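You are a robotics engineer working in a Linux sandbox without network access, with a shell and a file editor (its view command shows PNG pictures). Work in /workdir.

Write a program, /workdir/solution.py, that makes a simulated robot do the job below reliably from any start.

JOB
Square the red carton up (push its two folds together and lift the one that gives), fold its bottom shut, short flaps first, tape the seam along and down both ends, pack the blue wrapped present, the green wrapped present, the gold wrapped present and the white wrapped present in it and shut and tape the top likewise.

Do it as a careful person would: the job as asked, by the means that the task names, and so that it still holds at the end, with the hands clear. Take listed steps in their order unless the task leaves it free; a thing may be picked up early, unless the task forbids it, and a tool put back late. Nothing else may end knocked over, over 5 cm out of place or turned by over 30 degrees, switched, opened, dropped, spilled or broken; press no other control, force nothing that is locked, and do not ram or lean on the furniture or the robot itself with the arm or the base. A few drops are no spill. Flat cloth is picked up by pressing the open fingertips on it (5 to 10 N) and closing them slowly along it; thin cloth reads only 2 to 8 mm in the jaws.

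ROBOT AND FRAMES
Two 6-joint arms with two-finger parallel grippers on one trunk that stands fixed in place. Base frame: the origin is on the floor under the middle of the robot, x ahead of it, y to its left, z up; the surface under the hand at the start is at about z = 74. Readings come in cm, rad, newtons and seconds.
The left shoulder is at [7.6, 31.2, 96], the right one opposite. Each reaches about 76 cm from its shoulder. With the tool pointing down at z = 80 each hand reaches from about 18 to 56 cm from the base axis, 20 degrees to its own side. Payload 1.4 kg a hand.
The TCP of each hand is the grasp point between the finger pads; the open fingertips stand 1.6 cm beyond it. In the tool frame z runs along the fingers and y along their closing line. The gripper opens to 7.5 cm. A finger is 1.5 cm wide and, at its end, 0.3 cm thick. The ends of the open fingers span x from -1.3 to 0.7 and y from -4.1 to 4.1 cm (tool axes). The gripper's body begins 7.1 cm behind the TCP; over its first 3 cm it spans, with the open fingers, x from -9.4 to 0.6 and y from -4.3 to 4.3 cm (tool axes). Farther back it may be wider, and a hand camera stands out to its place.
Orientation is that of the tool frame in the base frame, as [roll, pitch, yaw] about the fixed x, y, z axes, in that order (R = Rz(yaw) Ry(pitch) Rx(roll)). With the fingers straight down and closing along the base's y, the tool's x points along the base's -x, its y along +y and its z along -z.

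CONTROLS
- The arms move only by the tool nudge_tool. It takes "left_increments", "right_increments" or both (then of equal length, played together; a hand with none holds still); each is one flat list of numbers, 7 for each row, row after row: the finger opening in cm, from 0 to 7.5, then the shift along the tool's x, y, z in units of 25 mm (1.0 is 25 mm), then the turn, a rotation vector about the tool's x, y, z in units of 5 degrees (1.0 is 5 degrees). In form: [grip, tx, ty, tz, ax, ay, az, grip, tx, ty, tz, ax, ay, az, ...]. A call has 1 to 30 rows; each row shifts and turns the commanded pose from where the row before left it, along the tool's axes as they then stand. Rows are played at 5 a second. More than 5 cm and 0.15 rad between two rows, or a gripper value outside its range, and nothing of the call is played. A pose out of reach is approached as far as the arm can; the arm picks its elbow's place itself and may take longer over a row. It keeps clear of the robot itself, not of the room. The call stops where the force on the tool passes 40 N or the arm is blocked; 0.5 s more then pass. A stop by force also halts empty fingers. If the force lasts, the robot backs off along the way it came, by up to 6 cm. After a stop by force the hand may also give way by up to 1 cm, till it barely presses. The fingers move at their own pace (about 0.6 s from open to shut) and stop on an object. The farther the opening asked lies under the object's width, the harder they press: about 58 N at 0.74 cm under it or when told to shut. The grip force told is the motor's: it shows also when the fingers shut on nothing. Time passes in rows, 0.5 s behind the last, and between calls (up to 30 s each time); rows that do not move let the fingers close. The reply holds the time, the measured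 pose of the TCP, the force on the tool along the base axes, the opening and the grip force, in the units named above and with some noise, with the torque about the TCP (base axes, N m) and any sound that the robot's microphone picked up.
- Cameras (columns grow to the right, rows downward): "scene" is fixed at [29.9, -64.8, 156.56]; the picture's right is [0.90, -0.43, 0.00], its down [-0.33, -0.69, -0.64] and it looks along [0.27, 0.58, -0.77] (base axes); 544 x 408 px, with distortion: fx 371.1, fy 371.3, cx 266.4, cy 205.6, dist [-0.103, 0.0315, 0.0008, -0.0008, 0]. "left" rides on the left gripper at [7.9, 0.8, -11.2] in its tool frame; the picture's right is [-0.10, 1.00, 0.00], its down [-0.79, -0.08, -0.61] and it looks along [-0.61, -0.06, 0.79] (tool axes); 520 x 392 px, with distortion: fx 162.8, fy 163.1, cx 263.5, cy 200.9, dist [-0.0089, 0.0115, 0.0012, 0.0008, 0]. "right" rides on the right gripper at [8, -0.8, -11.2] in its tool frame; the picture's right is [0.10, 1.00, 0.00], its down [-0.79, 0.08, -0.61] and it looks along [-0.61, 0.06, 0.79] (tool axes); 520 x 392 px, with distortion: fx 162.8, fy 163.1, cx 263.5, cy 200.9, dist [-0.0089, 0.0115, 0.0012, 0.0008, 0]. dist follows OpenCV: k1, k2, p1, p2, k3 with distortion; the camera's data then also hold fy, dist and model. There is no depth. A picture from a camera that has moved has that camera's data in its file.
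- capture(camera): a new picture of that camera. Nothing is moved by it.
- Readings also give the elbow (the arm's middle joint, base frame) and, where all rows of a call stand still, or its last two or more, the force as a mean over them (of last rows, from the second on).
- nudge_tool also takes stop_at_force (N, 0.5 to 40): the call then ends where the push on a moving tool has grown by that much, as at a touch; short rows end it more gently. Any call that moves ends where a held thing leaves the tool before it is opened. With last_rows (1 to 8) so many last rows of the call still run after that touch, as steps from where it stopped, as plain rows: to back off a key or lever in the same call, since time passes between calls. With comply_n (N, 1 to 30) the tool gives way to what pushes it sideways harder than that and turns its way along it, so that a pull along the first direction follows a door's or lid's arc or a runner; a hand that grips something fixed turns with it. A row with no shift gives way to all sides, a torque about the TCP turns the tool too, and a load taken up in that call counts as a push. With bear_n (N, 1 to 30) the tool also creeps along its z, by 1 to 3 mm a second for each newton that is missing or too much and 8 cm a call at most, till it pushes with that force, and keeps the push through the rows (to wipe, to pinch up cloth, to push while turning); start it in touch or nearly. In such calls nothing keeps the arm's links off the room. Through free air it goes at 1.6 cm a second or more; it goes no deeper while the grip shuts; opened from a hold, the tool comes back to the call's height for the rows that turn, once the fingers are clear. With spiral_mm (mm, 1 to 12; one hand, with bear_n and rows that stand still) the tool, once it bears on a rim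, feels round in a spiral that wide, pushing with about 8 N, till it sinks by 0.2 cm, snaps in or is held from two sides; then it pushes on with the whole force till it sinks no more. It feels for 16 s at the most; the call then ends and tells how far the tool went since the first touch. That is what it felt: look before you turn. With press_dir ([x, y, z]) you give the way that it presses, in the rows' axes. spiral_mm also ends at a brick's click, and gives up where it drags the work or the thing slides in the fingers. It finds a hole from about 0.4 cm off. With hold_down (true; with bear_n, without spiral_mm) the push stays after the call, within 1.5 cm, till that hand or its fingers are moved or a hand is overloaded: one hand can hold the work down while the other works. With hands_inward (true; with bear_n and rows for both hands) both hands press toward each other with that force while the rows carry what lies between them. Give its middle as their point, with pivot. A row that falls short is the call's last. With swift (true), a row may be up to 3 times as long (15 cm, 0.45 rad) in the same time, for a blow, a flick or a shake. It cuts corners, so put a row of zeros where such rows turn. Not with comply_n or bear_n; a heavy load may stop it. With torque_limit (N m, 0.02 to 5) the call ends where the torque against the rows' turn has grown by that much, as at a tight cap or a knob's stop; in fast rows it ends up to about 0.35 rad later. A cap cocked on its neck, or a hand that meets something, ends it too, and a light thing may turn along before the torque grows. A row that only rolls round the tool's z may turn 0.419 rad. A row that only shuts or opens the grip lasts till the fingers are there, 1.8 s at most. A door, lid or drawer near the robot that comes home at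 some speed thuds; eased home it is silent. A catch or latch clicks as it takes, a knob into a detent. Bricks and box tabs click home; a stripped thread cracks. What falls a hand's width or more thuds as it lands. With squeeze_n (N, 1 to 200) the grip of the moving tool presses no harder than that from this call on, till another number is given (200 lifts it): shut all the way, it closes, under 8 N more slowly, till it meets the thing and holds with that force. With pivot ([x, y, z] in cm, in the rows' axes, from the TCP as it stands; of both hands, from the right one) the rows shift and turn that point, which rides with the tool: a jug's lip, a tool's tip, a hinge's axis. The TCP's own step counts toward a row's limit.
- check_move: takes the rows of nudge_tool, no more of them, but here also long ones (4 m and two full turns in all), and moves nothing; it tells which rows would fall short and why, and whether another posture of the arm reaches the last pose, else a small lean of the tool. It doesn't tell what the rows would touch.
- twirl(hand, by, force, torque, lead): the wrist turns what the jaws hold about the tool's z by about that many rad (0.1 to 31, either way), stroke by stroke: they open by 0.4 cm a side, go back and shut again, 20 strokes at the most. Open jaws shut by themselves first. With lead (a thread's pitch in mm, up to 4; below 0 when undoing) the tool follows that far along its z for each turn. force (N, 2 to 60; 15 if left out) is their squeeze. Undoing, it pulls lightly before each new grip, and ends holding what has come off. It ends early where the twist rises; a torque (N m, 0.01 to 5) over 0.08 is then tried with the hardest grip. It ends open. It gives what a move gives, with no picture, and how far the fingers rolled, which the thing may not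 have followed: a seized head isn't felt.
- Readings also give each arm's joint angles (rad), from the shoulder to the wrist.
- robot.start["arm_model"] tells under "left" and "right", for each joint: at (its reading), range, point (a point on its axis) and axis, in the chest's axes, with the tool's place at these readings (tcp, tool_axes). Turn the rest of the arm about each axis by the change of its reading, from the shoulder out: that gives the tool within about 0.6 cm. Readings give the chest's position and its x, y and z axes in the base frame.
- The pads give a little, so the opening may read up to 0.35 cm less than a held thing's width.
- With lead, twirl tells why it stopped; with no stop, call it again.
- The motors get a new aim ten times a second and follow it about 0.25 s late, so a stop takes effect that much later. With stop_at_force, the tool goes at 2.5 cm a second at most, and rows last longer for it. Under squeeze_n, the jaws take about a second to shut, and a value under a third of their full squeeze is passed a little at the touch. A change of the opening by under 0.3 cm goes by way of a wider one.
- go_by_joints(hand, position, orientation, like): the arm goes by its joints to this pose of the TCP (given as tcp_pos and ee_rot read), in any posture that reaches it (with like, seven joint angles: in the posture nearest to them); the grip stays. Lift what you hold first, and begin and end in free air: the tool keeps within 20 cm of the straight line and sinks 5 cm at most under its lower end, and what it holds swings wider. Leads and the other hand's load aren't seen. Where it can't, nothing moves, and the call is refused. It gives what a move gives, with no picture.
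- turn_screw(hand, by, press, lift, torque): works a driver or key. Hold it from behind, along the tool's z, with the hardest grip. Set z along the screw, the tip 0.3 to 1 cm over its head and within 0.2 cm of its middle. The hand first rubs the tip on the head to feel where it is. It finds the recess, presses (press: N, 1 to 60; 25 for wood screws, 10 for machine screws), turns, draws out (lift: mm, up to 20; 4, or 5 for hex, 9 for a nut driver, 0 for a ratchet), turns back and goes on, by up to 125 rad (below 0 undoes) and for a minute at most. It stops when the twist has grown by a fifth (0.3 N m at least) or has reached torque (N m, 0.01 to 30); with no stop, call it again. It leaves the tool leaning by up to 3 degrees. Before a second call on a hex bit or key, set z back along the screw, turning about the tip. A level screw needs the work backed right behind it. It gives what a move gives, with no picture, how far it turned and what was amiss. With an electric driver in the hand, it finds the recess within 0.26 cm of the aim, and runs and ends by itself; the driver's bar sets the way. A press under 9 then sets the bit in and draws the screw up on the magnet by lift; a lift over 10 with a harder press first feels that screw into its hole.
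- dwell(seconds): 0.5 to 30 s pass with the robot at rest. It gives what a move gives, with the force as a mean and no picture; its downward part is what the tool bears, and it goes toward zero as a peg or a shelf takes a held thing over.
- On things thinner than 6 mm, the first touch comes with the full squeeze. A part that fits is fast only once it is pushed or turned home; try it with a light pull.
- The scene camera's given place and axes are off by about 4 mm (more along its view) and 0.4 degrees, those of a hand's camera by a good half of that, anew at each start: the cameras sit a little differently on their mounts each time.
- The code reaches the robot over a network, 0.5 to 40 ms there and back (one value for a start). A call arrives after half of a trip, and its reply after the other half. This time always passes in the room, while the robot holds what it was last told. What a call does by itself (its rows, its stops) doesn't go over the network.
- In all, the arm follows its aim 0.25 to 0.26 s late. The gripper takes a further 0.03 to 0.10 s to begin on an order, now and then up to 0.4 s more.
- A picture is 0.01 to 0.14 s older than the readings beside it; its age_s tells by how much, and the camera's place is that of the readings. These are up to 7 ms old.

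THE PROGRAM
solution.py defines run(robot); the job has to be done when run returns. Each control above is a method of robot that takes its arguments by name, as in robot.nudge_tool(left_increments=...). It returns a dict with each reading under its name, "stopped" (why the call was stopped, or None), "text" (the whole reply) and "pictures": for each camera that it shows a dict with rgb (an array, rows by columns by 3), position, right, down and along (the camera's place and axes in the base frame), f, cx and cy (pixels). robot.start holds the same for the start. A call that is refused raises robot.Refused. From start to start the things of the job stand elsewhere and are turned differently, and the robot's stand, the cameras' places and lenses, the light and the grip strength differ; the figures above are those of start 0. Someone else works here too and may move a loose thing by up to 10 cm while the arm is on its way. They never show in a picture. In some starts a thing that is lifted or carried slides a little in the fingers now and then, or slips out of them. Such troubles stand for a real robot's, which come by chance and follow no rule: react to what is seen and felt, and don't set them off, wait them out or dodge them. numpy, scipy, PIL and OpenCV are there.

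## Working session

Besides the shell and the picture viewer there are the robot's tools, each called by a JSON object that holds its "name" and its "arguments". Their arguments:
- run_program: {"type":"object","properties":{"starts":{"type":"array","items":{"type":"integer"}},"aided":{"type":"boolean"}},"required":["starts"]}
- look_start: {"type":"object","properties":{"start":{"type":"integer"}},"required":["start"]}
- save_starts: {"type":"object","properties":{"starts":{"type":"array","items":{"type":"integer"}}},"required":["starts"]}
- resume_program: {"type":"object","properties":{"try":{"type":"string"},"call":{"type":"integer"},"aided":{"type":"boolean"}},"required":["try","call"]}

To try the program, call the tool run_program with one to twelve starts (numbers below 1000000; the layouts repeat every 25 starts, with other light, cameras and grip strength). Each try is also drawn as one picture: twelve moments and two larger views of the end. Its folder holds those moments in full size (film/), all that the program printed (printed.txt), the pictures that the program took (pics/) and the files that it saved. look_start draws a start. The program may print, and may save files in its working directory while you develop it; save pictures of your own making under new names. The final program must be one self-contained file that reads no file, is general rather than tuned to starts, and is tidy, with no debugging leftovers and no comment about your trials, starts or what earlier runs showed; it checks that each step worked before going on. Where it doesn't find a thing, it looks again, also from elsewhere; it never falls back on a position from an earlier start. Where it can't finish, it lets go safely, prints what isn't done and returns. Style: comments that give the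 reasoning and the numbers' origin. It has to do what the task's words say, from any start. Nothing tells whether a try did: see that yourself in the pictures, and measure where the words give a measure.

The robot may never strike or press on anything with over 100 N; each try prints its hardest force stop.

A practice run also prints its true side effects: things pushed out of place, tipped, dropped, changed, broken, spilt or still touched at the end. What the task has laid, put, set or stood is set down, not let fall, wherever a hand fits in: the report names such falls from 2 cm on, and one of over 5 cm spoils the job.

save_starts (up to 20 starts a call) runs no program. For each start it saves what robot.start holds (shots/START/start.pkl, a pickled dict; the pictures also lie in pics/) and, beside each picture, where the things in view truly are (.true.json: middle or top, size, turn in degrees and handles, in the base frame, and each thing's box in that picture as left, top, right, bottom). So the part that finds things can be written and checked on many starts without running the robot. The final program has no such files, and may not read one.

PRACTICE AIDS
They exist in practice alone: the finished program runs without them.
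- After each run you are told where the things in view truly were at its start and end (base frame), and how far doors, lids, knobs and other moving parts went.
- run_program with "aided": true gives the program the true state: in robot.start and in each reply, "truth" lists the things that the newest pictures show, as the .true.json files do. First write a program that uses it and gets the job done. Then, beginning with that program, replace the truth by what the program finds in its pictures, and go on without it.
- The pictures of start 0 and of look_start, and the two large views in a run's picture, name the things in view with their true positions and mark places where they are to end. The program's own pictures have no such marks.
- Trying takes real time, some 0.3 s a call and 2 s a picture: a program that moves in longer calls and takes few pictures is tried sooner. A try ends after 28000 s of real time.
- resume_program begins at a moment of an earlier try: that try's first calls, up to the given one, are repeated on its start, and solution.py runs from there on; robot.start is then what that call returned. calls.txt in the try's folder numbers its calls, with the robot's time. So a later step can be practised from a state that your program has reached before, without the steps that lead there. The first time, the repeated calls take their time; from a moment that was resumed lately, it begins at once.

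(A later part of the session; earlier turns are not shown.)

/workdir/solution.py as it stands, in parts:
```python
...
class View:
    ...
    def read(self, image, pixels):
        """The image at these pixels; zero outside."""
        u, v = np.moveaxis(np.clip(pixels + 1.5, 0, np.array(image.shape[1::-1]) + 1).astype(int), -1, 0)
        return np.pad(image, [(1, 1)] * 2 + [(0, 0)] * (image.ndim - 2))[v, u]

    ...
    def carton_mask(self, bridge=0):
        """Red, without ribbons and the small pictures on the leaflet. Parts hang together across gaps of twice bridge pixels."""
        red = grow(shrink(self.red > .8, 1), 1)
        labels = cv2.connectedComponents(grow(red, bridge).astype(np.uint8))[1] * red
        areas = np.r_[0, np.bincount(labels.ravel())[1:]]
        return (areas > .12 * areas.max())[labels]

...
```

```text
start 167: the program ran to its end; ended at 1343 s after 793 calls; force stops 0; side effects: none; picture: runs/077_start167/film.png
truly, at the start (base frame, cm): red carton middle [50.1, -16.0, 74.2], turned -87.0 degrees; wrapped present middle [50.5, 9.4, 75.9], turned 167.0 degrees; red carton inside top [45.6, -16.3, 82.3], turned -87.0 degrees; wrapped present middle [38.5, 12.7, 76.0], turned 81.0 degrees; wrapped present middle [67.4, -5.3, 75.7], turned 79.0 degrees; wrapped present middle [66.3, 7.3, 76.0], turned -107.0 degrees; red carton front bottom flap middle [41.0, -16.5, 74.2], turned to 0.0 degrees (shut 90.0, open 0.0); red carton back bottom flap middle [41.8, -32.5, 75.1], turned to 0.0 degrees (shut 90.0, open 0.0); red carton left bottom flap middle [41.2, -13.5, 74.8], turned to 0.0 degrees (shut 90.0, open 0.0); red carton left wall middle [49.9, -13.0, 74.8], turned to 2.0 degrees (shut 90.0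, open 0.0); red carton back wall middle [51.0, -32.0, 75.1], turned to 178.0 degrees (shut 90.0, open 0.0); red carton left top flap middle [58.6, -12.5, 74.8], turned to 0.0 degrees (shut 90.0, open 0.0); red carton front top flap middle [59.2, -15.5, 74.2], turned to 0.0 degrees (shut 90.0, open 0.0); red carton back top flap middle [60.1, -31.5, 75.1], turned to 0.0 degrees (shut 90.0, open 0.0)
truly, at the end (base frame, cm): red carton middle [39.9, -19.6, 79.2], turned 146.0 degrees; red carton right top flap middle [38.6, -8.7, 83.9], turned to 90.0 degrees (shut 90.0, open 0.0); red carton front top flap middle [42.2, -16.2, 84.3], turned to 90.2 degrees (shut 90.0, open 0.0); red carton right wall middle [35.2, -6.5, 79.2], turned to 89.6 degrees (shut 90.0, open 0.0); red carton back top flap middle [46.7, -9.3, 84.3], turned to 90.3 degrees (shut 90.0, open 0.0); red carton left top flap middle [50.3, -16.7, 83.9], turned to 90.0 degrees (shut 90.0, open 0.0); red carton back wall middle [49.0, -5.9, 79.2], turned to 90.4 degrees (shut 90.0, open 0.0); blue tape gun middle [59.5, -51.6, 76.9], turned 35.0 degrees
truly, parts that move: red carton front bottom flap turns from 90 (shut) to 0 (open) degrees: 0 at the start, 0 to 90.3 on the way, 90 at the end; red carton back bottom flap turns from 90 (shut) to 0 (open) degrees: 0 at the start, -0.2 to 90.3 on the way, 90 at the end; red carton left bottom flap turns from 90 (shut) to 0 (open) degrees: 0 at the start, 0 to 118.9 on the way, 89.7 at the end; red carton left wall turns from 90 (shut) to 0 (open) degrees: 2 at the start, 2 to 135 on the way, 89.6 at the end; red carton back wall turns from 90 (shut) to 0 (open) degrees: 178 at the start, 45 to 178 on the way, 90.4 at the end; red carton left top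 flap turns from 90 (shut) to 0 (open) degrees: 0 at the start, 0 to 120.4 on the way, 90 at the end; red carton front top flap turns from 90 (shut) to 0 (open) degrees: 0 at the start, -1.4 to 90.3 on the way, 90.2 at the end; red carton back top flap turns from 90 (shut) to 0 (open) degrees: 0 at the start, -0.9 to 90.3 on the way, 90.3 at the end
Beginning an action anew, because the gold present cannot be reached.
Beginning an action anew, because the gold present is not to be found.
Beginning an action anew, because the carton is not as expected.
Beginning an action anew, because the carton is not as expected.
Beginning an action anew, because the hand missed the green present.
Beginning an action anew, because the green present cannot be reached.
The carton is packed and taped.

start 168: the program ran to its end; ended at 1183 s after 668 calls; force stops 0; side effects: none; picture: runs/077_start168/film.png
truly, at the start (base frame, cm): wrapped present middle [46.5, 0.2, 75.9], turned 167.0 degrees; red carton inside top [47.6, -16.6, 82.3], turned -89.0 degrees; wrapped present middle [41.8, 10.9, 76.0], turned 105.0 degrees; wrapped present middle [59.2, 1.1, 75.7], turned 3.0 degrees; wrapped present middle [59.9, 11.8, 76.0], turned -140.0 degrees; red carton left bottom flap middle [43.2, -13.7, 74.8], turned to 0.0 degrees (shut 90.0, open 0.0); red carton front bottom flap middle [42.9, -16.7, 74.2], turned to 0.0 degrees (shut 90.0, open 0.0); red carton back bottom flap middle [43.2, -32.7, 75.1], turned to 0.0 degrees (shut 90.0, open 0.0); red carton right bottom flap middle [43.7, -35.7, 74.5], turned to -0.0 degrees (shut 90.0, open 0.0); red carton left wall middle [52.0, -13.5, 74.8], turned to 2.0 degrees (shut 90.0, open 0.0); red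 carton back wall middle [52.4, -32.5, 75.1], turned to 178.0 degrees (shut 90.0, open 0.0); red carton right wall middle [52.4, -35.6, 74.5], turned to 2.0 degrees (shut 90.0, open 0.0); red carton left top flap middle [60.7, -13.4, 74.8], turned to 0.0 degrees (shut 90.0, open 0.0); red carton front top flap middle [61.2, -16.4, 74.2], turned to 0.0 degrees (shut 90.0, open 0.0); red carton back top flap middle [61.5, -32.3, 75.1], turned to 0.0 degrees (shut 90.0, open 0.0)
truly, at the end (base frame, cm): red carton middle [39.6, -19.8, 79.2], turned 147.0 degrees; red carton front top flap middle [41.8, -16.4, 84.3], turned to 90.2 degrees (shut 90.0, open 0.0); red carton right top flap middle [38.0, -9.1, 83.9], turned to 90.0 degrees (shut 90.0, open 0.0); red carton right wall middle [34.6, -6.9, 79.2], turned to 89.9 degrees (shut 90.0, open 0.0); red carton back top flap middle [46.3, -9.5, 84.3], turned to 90.3 degrees (shut 90.0, open 0.0); red carton left top flap middle [50.0, -16.8, 83.9], turned to 90.0 degrees (shut 90.0, open 0.0); red carton back wall middle [48.5, -6.1, 79.2], turned to 90.1 degrees (shut 90.0, open 0.0); red carton left wall middle [53.4, -19.0, 79.2], turned to 89.9 degrees (shut 90.0, open 0.0); blue tape gun middle [54.0, -56.1, 76.9], turned 5.0 degrees
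truly, parts that move: red carton left bottom flap turns from 90 (shut) to 0 (open) degrees: 0 at the start, 0 to 124.9 on the way, 89.7 at the end; red carton front bottom flap turns from 90 (shut) to 0 (open) degrees: 0 at the start, 0 to 90.3 on the way, 90 at the end; red carton back bottom flap turns from 90 (shut) to 0 (open) degrees: 0 at the start, -0.2 to 90.3 on the way, 90 at the end; red carton right bottom flap turns from 90 (shut) to 0 (open) degrees: -0 at the start, -0 to 136.3 on the way, 89.7 at the end; red carton left wall turns from 90 (shut) to 0 (open) degrees: 2 at the start, 2 to 135 on the way, 89.9 at the end; red carton back wall turns from 90 (shut) to 0 (open) degrees: 178 at the start, 45 to 178 on the way, 90.1 at the end; red carton right wall turns from 90 (shut) to 0 (open) degrees: 2 at the start, 2 to 135 on the way, 89.9 at the end; red carton left top flap turns from 90 (shut) to 0 (open) degrees: 0 at the start, 0 to 122.8 on the way, 90 at the end
Beginning an action anew, because the long flaps sprang open.
The carton is packed and taped.

start 169: the program ran to its end; ended at 1019 s after 596 calls; force stops 0; side effects: none; picture: runs/077_start169/film.png
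truly, at the start (base frame, cm): red carton middle [48.6, -23.6, 74.2], turned -98.0 degrees; wrapped present middle [31.7, -6.1, 75.9], turned -2.0 degrees; red carton inside top [44.2, -23.0, 82.3], turned -98.0 degrees; wrapped present middle [34.2, 6.6, 76.0], turned 147.0 degrees; wrapped present middle [53.5, -5.9, 75.7], turned 152.0 degrees; wrapped present middle [58.6, 4.5, 76.0], turned 3.0 degrees; red carton back bottom flap middle [37.4, -38.2, 75.1], turned to 0.0 degrees (shut 90.0, open 0.0); red carton front bottom flap middle [39.5, -22.4, 74.2], turned to 0.0 degrees (shut 90.0, open 0.0); red carton left bottom flap middle [40.3, -19.5, 74.8], turned to 0.0 degrees (shut 90.0, open 0.0); red carton right bottom flap middle [37.4, -41.3, 74.5], turned to -0.0 degrees (shut 90.0, open 0.0); red carton back wall middle [46.5, -39.5, 75.1], turned to 178.0 degrees (shut 90.0, open 0.0); red carton left wall middle [49.0, -20.6, 74.8], turned to 2.0 degrees (shut 90.0, open 0.0); red carton right wall middle [46.0, -42.5, 74.5], turned to 2.0 degrees (shut 90.0, open 0.0); red carton back top flap middle [55.5, -40.7, 75.1], turned to 0.0 degrees (shut 90.0, open 0.0); red carton front top flap middle [57.6, -24.8, 74.2], turned to 0.0 degrees (shut 90.0, open 0.0); red carton left top flap middle [57.6, -21.8, 74.8], turned to 0.0 degrees (shut 90.0, open 0.0)
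truly, at the end (base frame, cm): red carton middle [38.3, -22.8, 79.2], turned 147.0 degrees; red carton front top flap middle [40.5, -19.3, 84.3], turned to 90.2 degrees (shut 90.0, open 0.0); red carton left top flap middle [48.8, -19.7, 83.9], turned to 90.0 degrees (shut 90.0, open 0.0); red carton right top flap middle [36.8, -12.2, 83.9], turned to 90.0 degrees (shut 90.0, open 0.0); red carton right wall middle [33.4, -9.9, 79.2], turned to 90.8 degrees (shut 90.0, open 0.0); red carton back top flap middle [45.1, -12.5, 84.3], turned to 90.2 degrees (shut 90.0, open 0.0); blue tape gun middle [43.2, -59.4, 76.9], turned 19.0 degrees; red carton left wall middle [52.2, -21.9, 79.2], turned to 90.8 degrees (shut 90.0, open 0.0); red carton back wall middle [47.3, -9.1, 79.2], turned to 89.2 degrees (shut 90.0, open 0.0)
truly, parts that move: red carton back bottom flap turns from 90 (shut) to 0 (open) degrees: 0 at the start, 0 to 90.3 on the way, 90 at the end; red carton front bottom flap turns from 90 (shut) to 0 (open) degrees: 0 at the start, -0.2 to 90.3 on the way, 90 at the end; red carton left bottom flap turns from 90 (shut) to 0 (open) degrees: 0 at the start, 0 to 120 on the way, 89.7 at the end; red carton right bottom flap turns from 90 (shut) to 0 (open) degrees: -0 at the start, -0 to 138.9 on the way, 89.7 at the end; red carton back wall turns from 90 (shut) to 0 (open) degrees: 178 at the start, 45 to 178 on the way, 89.2 at the end; red carton left wall turns from 90 (shut) to 0 (open) degrees: 2 at the start, 2 to 135 on the way, 90.8 at the end; red carton right wall turns from 90 (shut) to 0 (open) degrees: 2 at the start, 2 to 135 on the way, 90.8 at the end; red carton back top flap turns from 90 (shut) to 0 (open) degrees: 0 at the start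, -1.3 to 90.3 on the way, 90.2 at the end
The carton is packed and taped.

start 170: the program ran to its end; ended at 877 s after 566 calls; force stops 0; side effects: none; picture: runs/077_start170/film.png
truly, at the start (base frame, cm): red carton middle [50.0, -25.4, 74.2], turned -82.0 degrees; wrapped present middle [36.3, -3.8, 75.9], turned -25.0 degrees; red carton inside top [45.6, -26.0, 82.3], turned -82.0 degrees; wrapped present middle [37.4, 7.4, 76.0], turned 32.0 degrees; wrapped present middle [48.6, 0.0, 75.7], turned 151.0 degrees; wrapped present middle [60.1, -0.9, 76.0], turned -8.0 degrees; red carton left bottom flap middle [40.9, -23.6, 74.8], turned to 0.0 degrees (shut 90.0, open 0.0); red carton front bottom flap middle [41.0, -26.6, 74.2], turned to 0.0 degrees (shut 90.0, open 0.0); red carton left wall middle [49.6, -22.4, 74.8], turned to 2.0 degrees (shut 90.0, open 0.0); red carton back bottom flap middle [43.1, -42.4, 75.1], turned to 0.0 degrees (shut 90.0, open 0.0); red carton right bottom flap middle [43.9, -45.4, 74.5], turned to -0.0 degrees (shut 90.0, open 0.0); kettle switch middle [63.8, 41.3, 85.8], turned to 0.0 degrees (shut 0.0, open 14.0); red carton back wall middle [52.2, -41.2, 75.1], turned to 178.0 degrees (shut 90.0, open 0.0); red carton left top flap middle [58.3, -21.2, 74.8], turned to 0.0 degrees (shut 90.0, open 0.0); red carton front top flap middle [59.1, -24.1, 74.2], turned to 0.0 degrees (shut 90.0, open 0.0); red carton right wall middle [52.6, -44.2, 74.5], turned to 2.0 degrees (shut 90.0, open 0.0)
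truly, at the end (base frame, cm): red carton middle [39.1, -8.2, 79.2], turned 13.0 degrees; wrapped present middle [58.9, 7.8, 75.9], turned -15.0 degrees; red carton inside top [41.0, -16.2, 74.8], turned 13.0 degrees; wrapped present middle [37.4, 7.6, 76.0], turned 31.0 degrees; wrapped present middle [48.1, 3.4, 75.7], turned 149.0 degrees; wrapped present middle [60.1, -0.9, 76.0], turned -8.0 degrees; red carton back top flap middle [42.7, -24.2, 88.4], turned to 0.2 degrees (shut 90.0, open 0.0); red carton left top flap middle [30.1, -18.8, 88.0], turned to 0.9 degrees (shut 90.0, open 0.0); red carton front top flap middle [39.1, -8.3, 88.4], turned to 0.6 degrees (shut 90.0, open 0.0); red carton back wall middle [42.7, -24.2, 79.2], turned to 89.5 degrees (shut 90.0, open 0.0); red carton left wall middle [30.0, -18.8, 79.2], turned to 90.5 degrees (shut 90.0, open 0.0); red carton right top flap middle [51.8, -13.7, 88.0], turned to -0.1 degrees (shut 90.0, open 0.0); red carton left bottom flap middle [34.0, -17.9, 74.6], turned to 89.9 degrees (shut 90.0, open 0.0); red carton back bottom flap middle [41.8, -20.2, 74.2], turned to 90.0 degrees (shut 90.0, open 0.0); red carton right wall middle [51.8, -13.7, 79.2], turned to 90.5 degrees (shut 90.0, open 0.0); red carton front bottom flap middle [40.1, -12.2, 74.2], turned to 90.2 degrees (shut 90.0, open 0.0)
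truly, parts that move: red carton left bottom flap turns from 90 (shut) to 0 (open) degrees: 0 at the start, 0 to 125.2 on the way, 89.9 at the end; red carton front bottom flap turns from 90 (shut) to 0 (open) degrees: 0 at the start, -0.4 to 90.3 on the way, 90.2 at the end; red carton left wall turns from 90 (shut) to 0 (open) degrees: 2 at the start, 2 to 135 on the way, 90.5 at the end; red carton back bottom flap turns from 90 (shut) to 0 (open) degrees: 0 at the start, 0 to 90.3 on the way, 90 at the end; red carton right bottom flap turns from 90 (shut) to 0 (open) degrees: -0 at the start, -0 to 133.5 on the way, 89.9 at the end; kettle switch turns from 0 (shut) to 14 (open) degrees: 0 at the start, 0 to 0 on the way, 0 at the end; red carton back wall turns from 90 (shut) to 0 (open) degrees: 178 at the start, 45 to 178 on the way, 89.5 at the end; red carton left top flap turns from 90 (shut) to 0 (open) degrees: 0 at the start, 0 to 0.9 on the way, 0.9 at the end
Beginning an action anew, because the gun has slipped from the hand.
Beginning an action anew, because the gun has slipped from the hand.
Beginning an action anew, because the left hand cannot reach [61.  4. 81.].
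Beginning an action anew, because the left hand cannot reach [61.  4. 81.].
Beginning an action anew, because the left hand cannot reach [61.  4. 81.].
Beginning an action anew, because the hand missed the blue present.
Beginning an action anew, because the blue present cannot be reached.
Beginning an action anew, because the left hand cannot reach [64.  3. 81.].
Stopped while packing the blue present: the left hand cannot reach [64.  3. 81.]. Not done: packing the blue present, packing the green present, packing the gold present, packing the white present, folding the top shut, taping the top, putting the tape gun back.

start 171: the program ran to its end; ended at 324 s after 140 calls; force stops 0; side effects: none; picture: runs/077_start171/film.png
truly, at the start (base frame, cm): red carton middle [41.6, -10.3, 74.2], turned -83.0 degrees; wrapped present middle [34.5, 11.7, 75.9], turned 43.0 degrees; red carton inside top [37.2, -10.9, 82.3], turned -83.0 degrees; wrapped present middle [40.6, 25.3, 76.0], turned 15.0 degrees; wrapped present middle [54.5, 6.0, 75.7], turned -2.0 degrees; wrapped present middle [54.7, 18.6, 76.0], turned 50.0 degrees; red carton left bottom flap middle [32.5, -8.4, 74.8], turned to 0.0 degrees (shut 90.0, open 0.0); red carton front bottom flap middle [32.5, -11.5, 74.2], turned to 0.0 degrees (shut 90.0, open 0.0); red carton left wall middle [41.2, -7.3, 74.8], turned to 2.0 degrees (shut 90.0, open 0.0); red carton back bottom flap middle [34.5, -27.3, 75.1], turned to 0.0 degrees (shut 90.0, open 0.0); red carton left top flap middle [49.9, -6.3, 74.8], turned to 0.0 degrees (shut 90.0, open 0.0); red carton front top flap middle [50.6, -9.2, 74.2], turned to 0.0 degrees (shut 90.0, open 0.0); red carton back wall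 middle [43.6, -26.2, 75.1], turned to 178.0 degrees (shut 90.0, open 0.0); red carton back top flap middle [52.6, -25.1, 75.1], turned to 0.0 degrees (shut 90.0, open 0.0)
truly, at the end (base frame, cm): red carton middle [31.7, -9.9, 87.1], turned -100.0 degrees; wrapped present middle [34.5, 11.7, 75.9], turned 43.0 degrees; red carton inside top [39.7, -11.3, 91.6], turned -100.0 degrees; wrapped present middle [42.3, 25.0, 76.0], turned 15.0 degrees; wrapped present middle [54.5, 6.3, 75.7], turned -3.0 degrees; wrapped present middle [54.7, 18.6, 76.0], turned 50.0 degrees; red carton left bottom flap middle [41.7, 0.0, 95.9], turned to -0.0 degrees (shut 90.0, open 0.0); red carton right bottom flap middle [37.8, -22.0, 95.9], turned to -0.0 degrees (shut 90.0, open 0.0); red carton front bottom flap middle [31.7, -9.9, 96.3], turned to 0.3 degrees (shut 90.0, open 0.0); red carton left wall middle [41.7, 0.0, 87.1], turned to 92.3 degrees (shut 90.0, open 0.0); red carton right wall middle [37.9, -22.0, 87.1], turned to 92.3 degrees (shut 90.0, open 0.0); red carton back bottom flap middle [47.9, -12.1, 96.3], turned to 0.0 degrees (shut 90.0, open 0.0); red carton left top flap middle [41.7, -0.1, 78.4], turned to 1.3 degrees (shut 90.0, open 0.0); red carton right top flap middle [37.8, -22.0, 78.4], turned to -0.0 degrees (shut 90.0, open 0.0); red carton back wall middle [47.9, -12.1, 87.1], turned to 87.7 degrees (shut 90.0, open 0.0); red carton front top flap middle [31.8, -9.9, 78.0], turned to 2.0 degrees (shut 90.0, open 0.0)
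truly, parts that move: red carton left bottom flap turns from 90 (shut) to 0 (open) degrees: 0 at the start, 0 to 0 on the way, -0 at the end; red carton front bottom flap turns from 90 (shut) to 0 (open) degrees: 0 at the start, 0 to 0.3 on the way, 0.3 at the end; red carton left wall turns from 90 (shut) to 0 (open) degrees: 2 at the start, 2 to 135 on the way, 92.3 at the end; red carton back bottom flap turns from 90 (shut) to 0 (open) degrees: 0 at the start, 0 to 0 on the way, 0 at the end; red carton left top flap turns from 90 (shut) to 0 (open) degrees: 0 at the start, 0 to 2.4 on the way, 1.3 at the end; red carton front top flap turns from 90 (shut) to 0 (open) degrees: 0 at the start, 0 to 2 on the way, 2 at the end; red carton back wall turns from 90 (shut) to 0 (open) degrees: 178 at the start, 45 to 178 on the way, 87.7 at the end; red carton back top flap turns from 90 (shut) to 0 (open) degrees: 0 at the start, -0.2 to 0.1 on the way, 0.1 at the end
Beginning an action anew, because the carton is not as expected.
Beginning an action anew, because the carton is not as expected.
Beginning an action anew, because the carton is not as expected.
Beginning an action anew, because the carton is not as expected.
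Beginning an action anew, because the carton is not as expected.
Beginning an action anew, because the carton is not as expected.
Stopped while squaring the carton up: the carton is not as expected. Not done: squaring the carton up, folding the bottom shut, taping the bottom, turning the carton over, packing the blue present, packing the green present, packing the gold present, packing the white present, folding the top shut, taping the top, putting the tape gun back.
```

View /workdir/runs/077_start171/film.png

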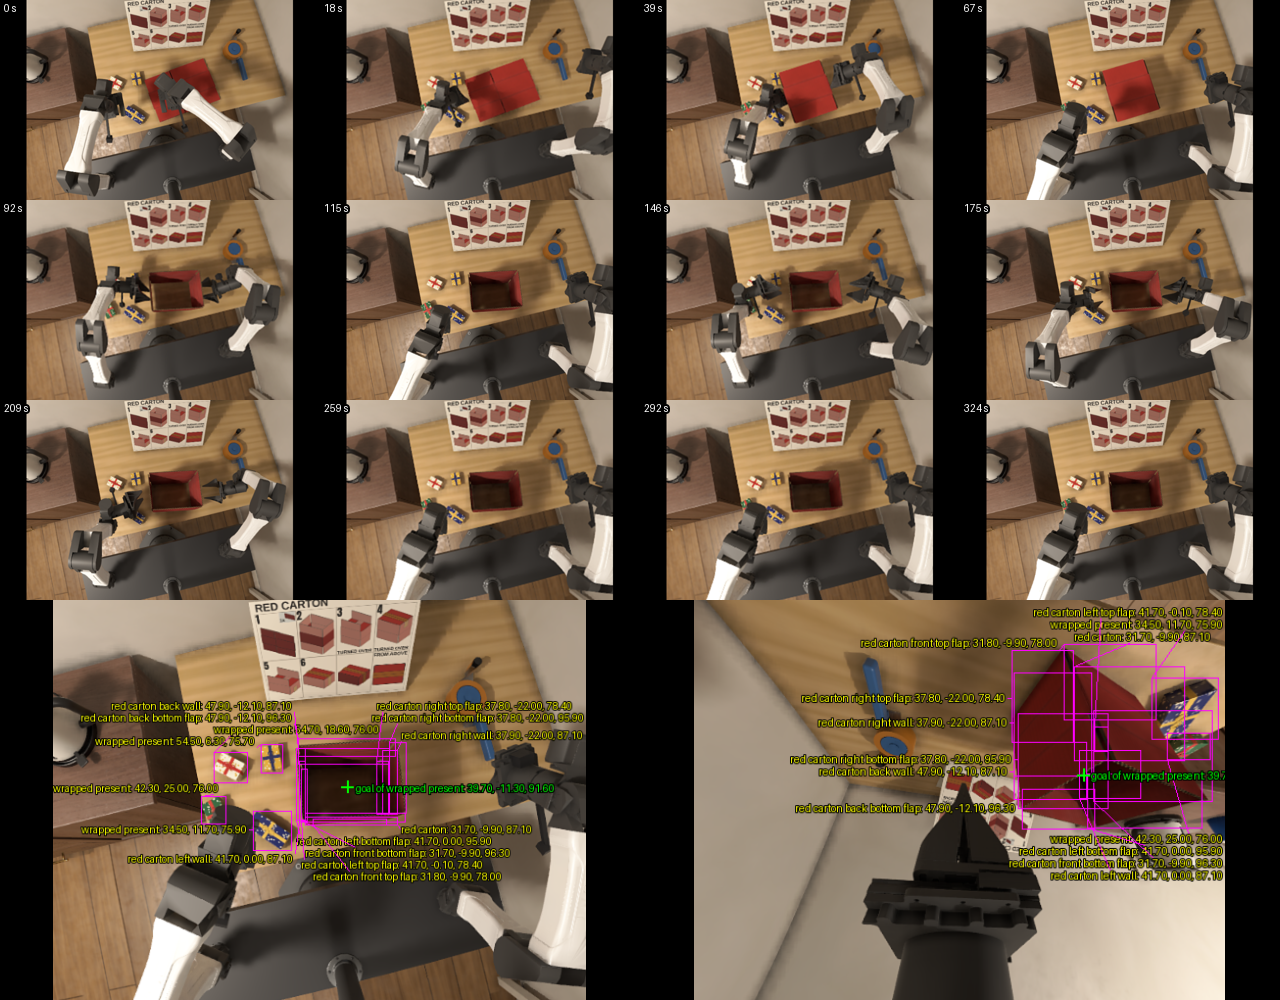

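```bash
cd /workdir; ls runs/077_start171 runs/077_start171/pics | tail -70 | tr '\n' ' '; echo; sed -n 75,141p runs/077_start171/calls.txt | cut -c1-110; cat src/dev.py src/exp.py; cat tools/caps.py
```

```text
071_left.json 071_left.png 072_right.json 072_right.png 078_scene.json 078_scene.png 079_left.json 079_left.png 080_right.json 080_right.png 089_scene.json 089_scene.png 090_left.json 090_left.png 091_right.json 091_right.png 095_scene.json 095_scene.png 096_left.json 096_left.png 097_right.json 097_right.png 104_scene.json 104_scene.png 105_left.json 105_left.png 106_right.json 106_right.png 111_scene.json 111_scene.png 112_left.json 112_left.png 113_right.json 113_right.png 121_scene.json 121_scene.png 122_left.json 122_left.png 123_right.json 123_right.png 127_scene.json 127_scene.png 128_left.json 128_left.png 129_right.json 129_right.png 136_scene.json 136_scene.png 137_left.json 137_left.png 138_right.json 138_right.png 143_scene.json 143_scene.png 144_left.json 144_left.png 145_right.json 145_right.png 152_scene.json 152_scene.png 153_left.json 153_left.png 154_right.json 154_right.png 157_scene.json 157_scene.png 158_left.json 158_left.png 159_right.json 159_right.png 
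75 159.9 s capture
76 169.9 s nudge_tool
77 175.1 s nudge_tool
78 175.1 s capture
79 175.2 s capture
80 175.2 s capture
81 178.7 s nudge_tool
82 180.4 s nudge_tool
83 182.2 s nudge_tool
84 187.4 s nudge_tool
85 192.2 s nudge_tool
86 192.2 s capture
87 192.3 s capture
88 192.3 s capture
89 202.3 s nudge_tool
90 203.9 s nudge_tool
91 208.6 s nudge_tool
92 208.7 s capture
93 208.7 s capture
94 208.8 s capture
95 212.3 s nudge_tool
96 214.0 s nudge_tool
97 215.8 s nudge_tool
98 220.6 s nudge_tool
99 227.2 s nudge_tool
100 228.2 s nudge_tool
101 228.2 s capture
102 228.3 s capture
103 228.4 s capture
104 238.5 s nudge_tool
105 242.9 s nudge_tool
106 242.9 s capture
107 243.0 s capture
108 243.1 s capture
109 246.5 s nudge_tool
110 248.2 s nudge_tool
111 250.0 s nudge_tool
112 254.1 s nudge_tool
113 259.1 s nudge_tool
114 259.1 s capture
115 259.2 s capture
116 259.3 s capture
117 269.0 s nudge_tool
118 269.9 s nudge_tool
119 274.3 s nudge_tool
120 274.3 s capture
121 274.4 s capture
122 274.5 s capture
123 278.6 s nudge_tool
124 280.4 s nudge_tool
125 282.2 s nudge_tool
126 286.2 s nudge_tool
127 292.4 s nudge_tool
128 292.5 s capture
129 292.6 s capture
130 292.6 s capture
131 302.5 s nudge_tool
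132 306.9 s nudge_tool
133 306.9 s capture
134 307.0 s capture
135 307.1 s capture
136 310.5 s nudge_tool
137 312.2 s nudge_tool
138 314.0 s nudge_tool
139 319.6 s nudge_tool
140 323.6 s nudge_tool


# ---- development only
import pickle, os, copy, glob, time
np.set_printoptions(precision=2, suppress=True, linewidth=170)
LOG=open('log.txt','w') if __name__!='offline' else None
def log(*a): print(*a,file=LOG,flush=True)
def f1(v,d=1): return ','.join('%.*f'%(d,x) for x in v)
QUIET=[True]
def freeze(b):
    return copy.deepcopy(dict(job={k:v for k,v in b.__dict__.items() if k not in('robot','state','left','right')},arms={a.name:{k:v for k,v in a.__dict__.items() if k!='bot'} for a in (b.left,b.right)}))
def plain(x):
    if isinstance(x,(Box,Carton,Errors)): return {'__c':type(x).__name__,**x.__dict__}
    if isinstance(x,dict): return {k:plain(v) for k,v in x.items()}
    if isinstance(x,list): return [plain(v) for v in x]
    return x
def fancy(x):
    if isinstance(x,dict) and '__c' in x: o=object.__new__(globals()[x['__c']]); o.__dict__.update({k:v for k,v in x.items() if k!='__c'}); return o
    if isinstance(x,dict): return {k:fancy(v) for k,v in x.items()}
    if isinstance(x,list): return [fancy(v) for v in x]
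    return x
def thaw(b,d):
    for a in d['arms'].values(): a.setdefault('taken',None); a.setdefault('lost',False)
    d=fancy(d); b.__dict__.update(d['job'])
    for n in PRESENTS: b.sizes.setdefault(n,np.array(PRESENTS[n][0],float))
    for a in (b.left,b.right): a.__dict__.update(d['arms'][a.name])
class Tap:
    def __init__(s,r): s.r=r; s.start=r.start; s.Refused=r.Refused; s.n=0; s.rec=[]; s.bot=None; s.last=r.start; s.marks={}; s.T={}
    def __getattr__(s,k):
        def call(**kw):
            before=plain(freeze(s.bot)) if k=='capture' else None
            r=getattr(s.r,k)(**kw); s.n+=1; s.last={**s.last,**r}; b=s.bot
            s.rec.append({**{k:v for k,v in s.last.items() if k!='pictures'},'what':k,'kw':kw if k=='capture' else None,'n':s.n,'job':before})
            extra=[l[:110] for l in r['text'].split('\n') if l and not l.startswith(('time_s','left_','right_','chest','taken','stops so')) and 'allow a turn' not in l]
            if extra: log('   !!',s.n,extra)
            if k=='nudge_tool' and not QUIET[0]:
                b.state=r
                log(s.n,' | '.join('%s %s e %s F %s g%.1f'%(a.name[0],f1(a.point()),f1(a.point()-a.aimed()),f1(a.pushing(),0),a.gap()) for a in (b.left,b.right) if a.name+'_increments' in kw),state(b))
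            return r
        return call
    def dump(s): pickle.dump(s.rec,open('rec.pkl','wb')); pickle.dump(s.marks,open('marks.pkl','wb'))
def parts(b): return {t['name'][4:].replace('carton ',''):t for t in b.robot.last.get('truth',[]) if 'red carton' in t['name']}
def true_centre(b):
    T=parts(b)
    for p,q in (('carton','back wall'),('left wall','right wall'),('left wall','back wall')):
        if p in T and q in T and (q!='back wall' or p=='carton'): return (np.array(T[p]['centre'])+T[q]['centre'])/2
def state(b):
    T=parts(b); c=T.get('carton'); C=true_centre(b)
    if not T: return ''
    return 'T %s/%s r%s %s'%(f1(C) if C is not None else '-','%.0f'%c['yaw'] if c else '-','%.0f'%T['left wall']['now'] if 'left wall' in T else '-',' '.join('%s%.0f'%(''.join(w[0] for w in k.split()[:2]),t['now']) for k,t in sorted(T.items()) if 'flap' in k and abs(t['now'])>2.5))
def note(b,*a): log(b.robot.n,*a,state(b))
def truth(b,name): return [t for t in b.robot.last.get('truth',[]) if t['name']==name]
def shot(b,c): return b.robot.capture(camera=c)['pictures'][c]
def _wrap():
    m,ch,nt=Job.match,Bot.choose,Job.note
    def match(s,views,guesses,doubt):
        t=time.process_time(); r=m(s,views,guesses,doubt); c=r[1]
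        log(s.robot.n,'see %s/%.0f r%.0f f%s q%.2f'%(f1(c.centre),c.yaw,c.rack,f1(c.upper,0),r[0]),*['%s %s'%(v.arm.name[0],f1(e)) for v,e in zip(views,r[2][0].reshape(-1,6)) if v.arm],state(s),'%.0fs'%(time.process_time()-t) if time.process_time()-t>2 else ''); return r
    def choose(s,arm,options,poses,gap,ignore=(),cost=0,room=2.):
        sc=s.rate(arm,poses(*options.T),gap,ignore,room); k=np.argmax(sc-cost); log('   pick',sys._getframe(1+(os.getcwd()=='/tmp/dry')).f_code.co_name,arm.name,'%.2f'%sc[k],options[k]); return ch(s,arm,options,poses,gap,ignore,cost,room)
    Job.match,Bot.choose=match,choose
import sys
SETUP=''
_wrap()
def run(robot):
    tap=Tap(robot); b=Job(tap); tap.bot=b; first=0
    if os.getcwd()=='/tmp/dry': robot.setup(b)
    elif RESUME:
        first=RESUME[1]
        if len(RESUME)>2:
            tap.n=RESUME[2]-1; thaw(b,[x for x in pickle.load(open(glob.glob('/workdir/runs/%s*/rec.pkl'%RESUME[0])[0],'rb')) if x['n']==RESUME[2]][0]['job']); exec(SETUP)
        else: tap.n,d,_=pickle.load(open(glob.glob('/workdir/runs/%s*/marks.pkl'%RESUME[0])[0],'rb'))[first]; thaw(b,d)
    names=[n for n,_ in PLAN]; first=getattr(robot,'first',first) if os.getcwd()=='/tmp/dry' else first
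    try:
        for name,step in PLAN[names.index(first) if first else 0:]:
            tap.marks[name]=(tap.n,plain(freeze(b)),{k:v for k,v in b.state.items() if k!='pictures'}); log('==',name,tap.n,'t%.0f'%b.state['time_s']); step(b)
            if name==LAST: break
        else: name=None
        name=(names+['end'])[names.index(name)+1] if name else 'end'
        tap.marks[name]=(tap.n,plain(freeze(b)),{k:v for k,v in b.state.items() if k!='pictures'}); log('==',name,tap.n,'t%.0f'%b.state['time_s'])
    except (Trouble,robot.Refused) as e:
        log('TROUBLE',e); shot(b,'scene')
        if os.getcwd()=='/tmp/dry': raise
    finally: b.robot.dump()
def gun_truth(b): return ' '.join('T %s/%.0f t%s'%(f1(t['handles'][0]),t['yaw'],t['tilt']) for t in truth(b,'blue tape gun'))
def present_truth(b,n): return ' '.join('T %s/%.0f t%s'%(f1(t['centre']),t['yaw'],t['tilt']) for t in truth(b,'wrapped present') if t['size'][0]==PRESENTS[n][0][0])
def roller_truth(b):
    T=truth(b,'blue tape gun'); C=true_centre(b)
    if not T or C is None: return ''
    F=rot(Z,b.carton.yaw); return 'T h%.1f c%.1f C %s'%(((T[0]['handles'][0]-C)@F)[1],((T[0]['centre']-C)@F)[1],f1((C-b.carton.centre)@F))
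RESUME=None; LAST=None
NAMES='survey clear square turn1 swivel shut lock long tape turn2a turn2 turn3 face blue green half1 half2 gold white swivel2 shut2 lock2 long2 tape2 back clearhands'.split()
PLAN=list(zip(NAMES,[lambda b,a=a:attempt(b,*a) for _,A in STEPS for a in A]))
def where(e):
    import traceback
    return [f.name+str(f.lineno) for f in traceback.extract_tb(e.__traceback__)[1:]]
#!/usr/bin/env python3
"""caps.py run n... : the raw pictures of these captures (n:crop as n:x0,y0,x1,y1); without n lists the captures"""
import sys; sys.path.insert(0,'/workdir/tools')
from vis import *
def capfile(run,n):
    R=recs(run); d=glob.glob('/workdir/runs/%s*'%run)[0]; caps=[k for k in sorted(R) if R[k]['what']=='capture']; fs=sorted(glob.glob(d+'/pics/*.png')); fs=fs[len(fs)-len(caps):]
    return fs[caps.index(n)]
if __name__=='__main__':
    ims=[]; run=None
    for a in sys.argv[1:]:
        if 'start' in a or (len(a)==3 and a[0]=='0'): run=a; continue
        n,*c=a.split(':'); im=cv2.imread(capfile(run,int(n)))
        if c: x0,y0,x1,y1=map(int,c[0].split(',')); im=cv2.resize(im[y0:y1,x0:x1],(520,int(520*(y1-y0)/(x1-x0))),interpolation=cv2.INTER_CUBIC)
        ims.append(im)
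    if ims: mont(ims,int(os.environ.get('C',min(3,len(ims)))),float(os.environ.get('S',1)))
    else: R=recs(run); print(' '.join('%d%s'%(k,R[k]['kw']['camera'][0]) for k in sorted(R) if R[k]['what']=='capture'))
```

```bash
cd /workdir; sed -n 1,215p src/c_see.py
```

```text
# ---------------------------------------------------------------- seeing

# Tints against the table (see View): in the room's light, and in the warmer, dimmer light that the wood throws back;
# then how far from the range between the two a pixel still counts for the colour.
COLOURS = dict(table=((0, 0, -.03), (0, -.01, -.04), .2), red=((.85, .23, 0), (.85, -.05, -.13), .5),
               blue=((-.22, .85, -.17), (-.05, .45, -.27), .4), green=((-.6, .08, -.13), (-.3, -.15, -.32), .32),
               gold=((-.03, -.25, .06), (.06, -.45, -.06), .24), white=((-.16, .29, .09), (-.1, .22, -.03), .22),
               steel=((-.6, .8, -.1), (-.55, .7, -.13), .45), orange=((.22, -.4, -.05), (.23, -.45, -.07), .32))


class View:
    """A picture without its lens distortion, and the camera that took it."""

    def __init__(self, picture, pivot=None):
        self.arm = None
        self.focal = np.array([picture['f'], picture.get('fy', picture['f'])])
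        self.middle = np.array([picture['cx'], picture['cy']])
        K = np.array([[self.focal[0], 0, self.middle[0]], [0, self.focal[1], self.middle[1]], [0, 0, 1]])
        dist = np.array(picture.get('dist', np.zeros(5)), float)
        rgb = np.ascontiguousarray(picture['rgb'])
        self.rgb = cv2.undistort(rgb, K, dist).astype(np.float32)
        self.open = cv2.undistort(np.full(rgb.shape[:2], 255, np.uint8), K, dist) == 255
        self.place = np.array(picture['position'], float)
        self.axes = np.column_stack([picture[k] for k in ('right', 'down', 'along')])
        # The camera is off its reading by a shift and a turn about the pivot, and these depend on the robot's errors.
        self.pivot = self.place if pivot is None else pivot
        self.error, self.depends = np.zeros(6), None
        # Colours as log ratios to green, which shade does not change.
        logs = np.log(cv2.GaussianBlur(self.rgb, (0, 0), .7) + 2)
        self.red, self.blue, self.light = logs[..., 0] - logs[..., 1], logs[..., 2] - logs[..., 1], np.exp(logs.max(-1))
        # The bright wood of the table is the reference against colour cast and exposure.
        colour = np.stack([self.red, self.blue, .3 * logs.max(-1)], -1)
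        wood = colour[self.open & (abs(self.red - .25) < .15) & (abs(self.blue + .45) < .15) & (self.light > 100)]
        self.tint = colour - (np.median(wood, 0) if len(wood) > 2000 else [.25, -.45, 1.52])

    def camera(self, error=None):
        error = self.error if error is None else error
        turn = rot(error[3:], 1)
        return self.pivot + error[:3] + turn @ (self.place - self.pivot), turn @ self.axes

    def project(self, points, error=None):
        place, axes = self.camera(error)
        local = (points - place) @ axes
        return self.middle + self.focal * local[..., :2] / np.maximum(local[..., 2:], 1e-3)

    def rays(self, pixels):
        flat = (pixels - self.middle) / self.focal
        return np.concatenate([flat, np.ones_like(flat[..., :1])], -1) @ self.camera()[1].T

    def on_level(self, pixels, z):
        place, rays = self.camera()[0], self.rays(pixels)
        return place + rays * (z - place[2]) / np.minimum(rays[..., 2:], -1e-3)

    def read(self, image, pixels):
        """The image at these pixels; zero outside."""
        u, v = np.moveaxis(np.clip(pixels + 1.5, 0, np.array(image.shape[1::-1]) + 1).astype(int), -1, 0)
        return np.pad(image, [(1, 1)] * 2 + [(0, 0)] * (image.ndim - 2))[v, u]

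    def cover(self, centres, radii):
        """Leaves out what these balls may hide."""
        place = self.camera()[0]
        small = np.moveaxis(np.mgrid[:self.open.shape[0]:4, :self.open.shape[1]:4][::-1], 0, -1) + 1.5
        way = norm(centres - place)
        hidden = (unit(self.rays(small)) @ (centres - place).T > np.sqrt(np.maximum(way ** 2 - radii ** 2, 0))).any(-1)
        self.open &= ~np.kron(hidden, np.ones((4, 4), bool))[:self.open.shape[0], :self.open.shape[1]]

    def hide(self, points, by=2):
        """Leaves out the convex hull of these points."""
        place, axes = self.camera()
        if ((points - place) @ axes[:, 2]).min() > .5:
            hull = cv2.convexHull(self.project(points).round().astype(np.int32))
            self.open &= ~grow(cv2.fillConvexPoly(np.zeros(self.open.shape, np.uint8), hull, 1), by)

    def likeness(self, name):
        """From 1 at this colour down to -1 well away from it; 0 where the view is not open."""
        lit, shaded, radius = COLOURS[name]
        off, way = self.tint - lit, np.subtract(shaded, lit)
        return np.clip(2 - 2 * norm(off - way * col(np.clip(off @ way / (way @ way), 0, 1))) / radius, -1, 1) * self.open

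    def carton_mask(self, bridge=0):
        """Red, without ribbons and the small pictures on the leaflet. Parts hang together across gaps of twice bridge pixels."""
        red = grow(shrink(self.red > .8, 1), 1)
        labels = cv2.connectedComponents(grow(red, bridge).astype(np.uint8))[1] * red
        areas = np.r_[0, np.bincount(labels.ravel())[1:]]
        return (areas > .12 * areas.max())[labels]

    def border(self, mask):
        """Points on the border of a mask, set onto the steepest change of colour, with their outward normals."""
        v, u = np.nonzero(mask & ~shrink(mask, 1) & shrink(self.open, 3))
        soft = cv2.GaussianBlur(mask.astype(np.float32), (0, 0), 1.8)
        normals = -unit(np.stack([np.gradient(soft, axis=a)[v, u] for a in (1, 0)], -1) + 1e-9)
        steps = np.arange(-2, 4.1, .5)
        line = np.stack([u, v], -1)[:, None] + normals[:, None] * col(steps)
        colours = np.stack([map_coordinates(self.rgb[..., c], line.T[::-1], order=1, mode='nearest').T for c in range(3)], -1)
        change = norm(np.diff(colours, axis=1)) ** 3 + 1e-9
        return line[:, 0] + normals * col(change @ (steps[:-1] + 2.25) / change.sum(1)), normals


def shrink(mask, by):
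    return cv2.erode(mask.astype(np.uint8), np.ones((2 * by + 1,) * 2), borderValue=0) > 0


def grow(mask, by):
    return cv2.dilate(mask.astype(np.uint8), np.ones((2 * by + 1,) * 2)) > 0


def hits(solid, origin, rays):
    """Which rays meet a solid: boxes given as centres, axes and half sizes."""
    centres, axes, half = solid
    start, way = np.einsum('bi,bij->bj', origin - centres, axes), np.einsum('ni,bij->nbj', rays, axes) + 1e-12
    near, far = (-start - np.sign(way) * half) / way, (-start + np.sign(way) * half) / way
    return (np.maximum(near.max(-1), 0) < far.min(-1)).any(-1)


def edge_marks(solid, spacing):
    """Marks along the boxes' edges: which box, where in it (-1 to 1), and along which of its axes."""
    marks = []
    for box, half in enumerate(solid[2]):
        for axis in np.nonzero(half > .5)[0]:
            count = int(2 * half[axis] / spacing) + 1
            marks += [(box, *np.roll([(2 * k + 1) / count - 1, a, b], axis), axis)
                      for k in range(count) for a in (-1, 1) for b in (-1, 1)]
    marks = np.array(marks)
    return marks[:, 0].astype(int), marks[:, 1:4], marks[:, 4].astype(int)


def marked(solid, box, where):
    return solid[0][box] + np.einsum('nij,nj->ni', solid[1][box], where * solid[2][box])


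def outline(view, solid, marks):
    """The marks that lie on the solid's outline in open parts of the picture, with their outward normals."""
    box, where, axis = marks
    points, place = marked(solid, box, where), view.camera()[0]
    pixels = view.project(points)
    seen = np.nonzero(view.read(view.open, pixels))[0]
    along = view.project(points + .05 * solid[1][box, :, axis])[seen] - pixels[seen]
    normals = unit(along[:, ::-1] * [1, -1] + 1e-12)
    sides = [hits(solid, place, view.rays(pixels[seen] + s * normals)) for s in (-.4, .4)]
    edge = sides[0] != sides[1]
    seen, normals = seen[edge], (normals * col(2. * sides[0] - 1))[edge]
    # Narrow slits between the boards do not show.
    wide = ~hits(solid, place, view.rays(pixels[seen] + 4 * normals))
    return seen[wide], normals[wide]


def fit(shape, guess, doubt, views, borders, errors, spacing=1.2, reach=14):
    """Fits the outline of shape(numbers), and the cameras' errors, to borders in the pictures.

    errors: what is known of the latter, as mean and covariance.
    Returns the numbers, the share of the outline that has found a border, and the errors anew.
    """
    guess, doubt = np.array(guess, float), np.array(doubt, float)
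    free = np.nonzero(doubt)[0]
    numbers, marks = guess.copy(), edge_marks(shape(guess), spacing)
    trust = block_diag(np.diag(1 / doubt[free]), np.linalg.inv(np.linalg.cholesky(errors[1])))
    before = np.r_[guess[free], errors[0]]
    now = before.copy()
    # A border that runs across the outline counts as 40 pixels away.
    trees = [cKDTree(np.c_[points, 28 * normals]) for points, normals in borders]
    for scale in np.r_[np.geomspace(reach, 1.5, 9), 1.5, 1.5]:
        solid = shape(numbers)
        varied = [shape(numbers + .02 * np.eye(len(guess))[k]) for k in free]
        rows, misses, found, shown = [trust], [trust @ (before - now)], 0, 0
        for k, (view, (points, _), tree) in enumerate(zip(views, borders, trees)):
            view.error = now[len(free) + 6 * k:][:6]
            on, normals = outline(view, solid, marks)
            shown += len(on)
            if len(on) == 0 or len(points) == 0:
                continue
            box, where = marks[0][on], marks[1][on]
            spots = marked(solid, box, where)
            pixels = view.project(spots)
            gap = points[tree.query(np.c_[pixels, 28 * normals])[1]] - pixels
            moved = np.tile(pixels, (len(now), 1, 1))
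            for j, other in enumerate(varied):
                moved[j] = view.project(marked(other, box, where))
            for j in range(6):
                moved[len(free) + 6 * k + j] = view.project(spots, view.error + .02 * np.eye(6)[j])
            # The cut edges are not red, so from close by the border may be a board's thickness off.
            coarse = np.maximum(BOARD * view.focal[0] / norm(spots - view.place) / 2.5, 1)
            # Neighbouring marks err alike, so each is trusted less than it is sharp.
            weight = 1 / (1 + (norm(gap) / (1.5 * np.maximum(scale, 1.5 * coarse))) ** 2) / (2 * scale ** .5 * coarse)
            rows.append(((moved - pixels) * normals).sum(-1).T / .02 * col(weight))
            misses.append((gap * normals).sum(-1) * weight)
            found += (norm(gap) < 2.5 * coarse).sum()
        rows = np.vstack(rows)
        covariance = np.linalg.inv(rows.T @ rows)
        now = now + covariance @ rows.T @ np.concatenate(misses)
        numbers[free] = now[:len(free)]
    # A guess that puts the outline out of sight gets no credit for it.
    return numbers, found / (shown + 10), (now[len(free):], covariance[len(free):, len(free):])


def patch(middle, first, second, colour, spacing=.7):
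    """Marks (place, normal, colour, area) on a rectangle with these half sides; it faces first x second."""
    counts = [int(2 * norm(side) / spacing) + 1 for side in (first, second)]
    spots = grid(*[(2 * np.arange(n) + 1) / n - 1 for n in counts]) @ [first, second] + middle
    facing = np.cross(first, second)
    return [(*spot, *unit(facing), list(COLOURS).index(colour), 4 * norm(facing) / len(spots)) for spot in spots]


def locate(views, marks, poses, table):
    """The pose (x, y, yaw) on the table, near one of those given, at which coloured marks suit the pictures best."""
    marks = np.random.default_rng(0).permutation(np.array(marks))
    used, colour = np.unique(marks[:, 6].astype(int), return_inverse=True)
    sharp = [np.stack([view.likeness(list(COLOURS)[k]) for k in used], -1).astype(np.float32) for view in views]
    soft = [cv2.GaussianBlur(likeness, (0, 0), 1.2).reshape(likeness.shape) for likeness in sharp]

    def scores(poses, maps, some=slice(None)):
        turns, total = np.swapaxes(rot(Z, poses[:, 2]), 1, 2), 0
        points = marks[some, :3] @ turns + np.c_[poses[:, :2], np.full(len(poses), table)][:, None]
        for view, likeness in zip(views, maps):
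```

```bash
cd /workdir; cat > /tmp/m171.py <<'E'
import sys,json,glob,cv2,numpy as np
G={'__name__':'offline'}; exec(open('/workdir/solution.py').read(),G)
def load(f):
    j=json.load(open(f[:-4]+'.json')); j=j.get('camera',j) if isinstance(j.get('camera'),dict) else j
    j['rgb']=cv2.imread(f)[...,::-1].copy(); return j
ims=[]
for n in sys.argv[2:]:
    f=glob.glob('/workdir/runs/%s/pics/%s_*.png'%(sys.argv[1],n))[0]; p=load(f)
    v=G['View'](p,None if 'scene' in f else np.array(p['position'])); m=v.carton_mask(0 if 'scene' in f else 6)
    im=cv2.imread(f); o=im.copy(); o[m>0]=(0,255,0)
    ims.append(np.vstack([cv2.resize(x,(460,345)) for x in (im,o)]))
cv2.imwrite('/workdir/view/a.jpg',np.hstack(ims))
E
python3 /tmp/m171.py 077_start171 143 144 145
```

```text
(no output)
```

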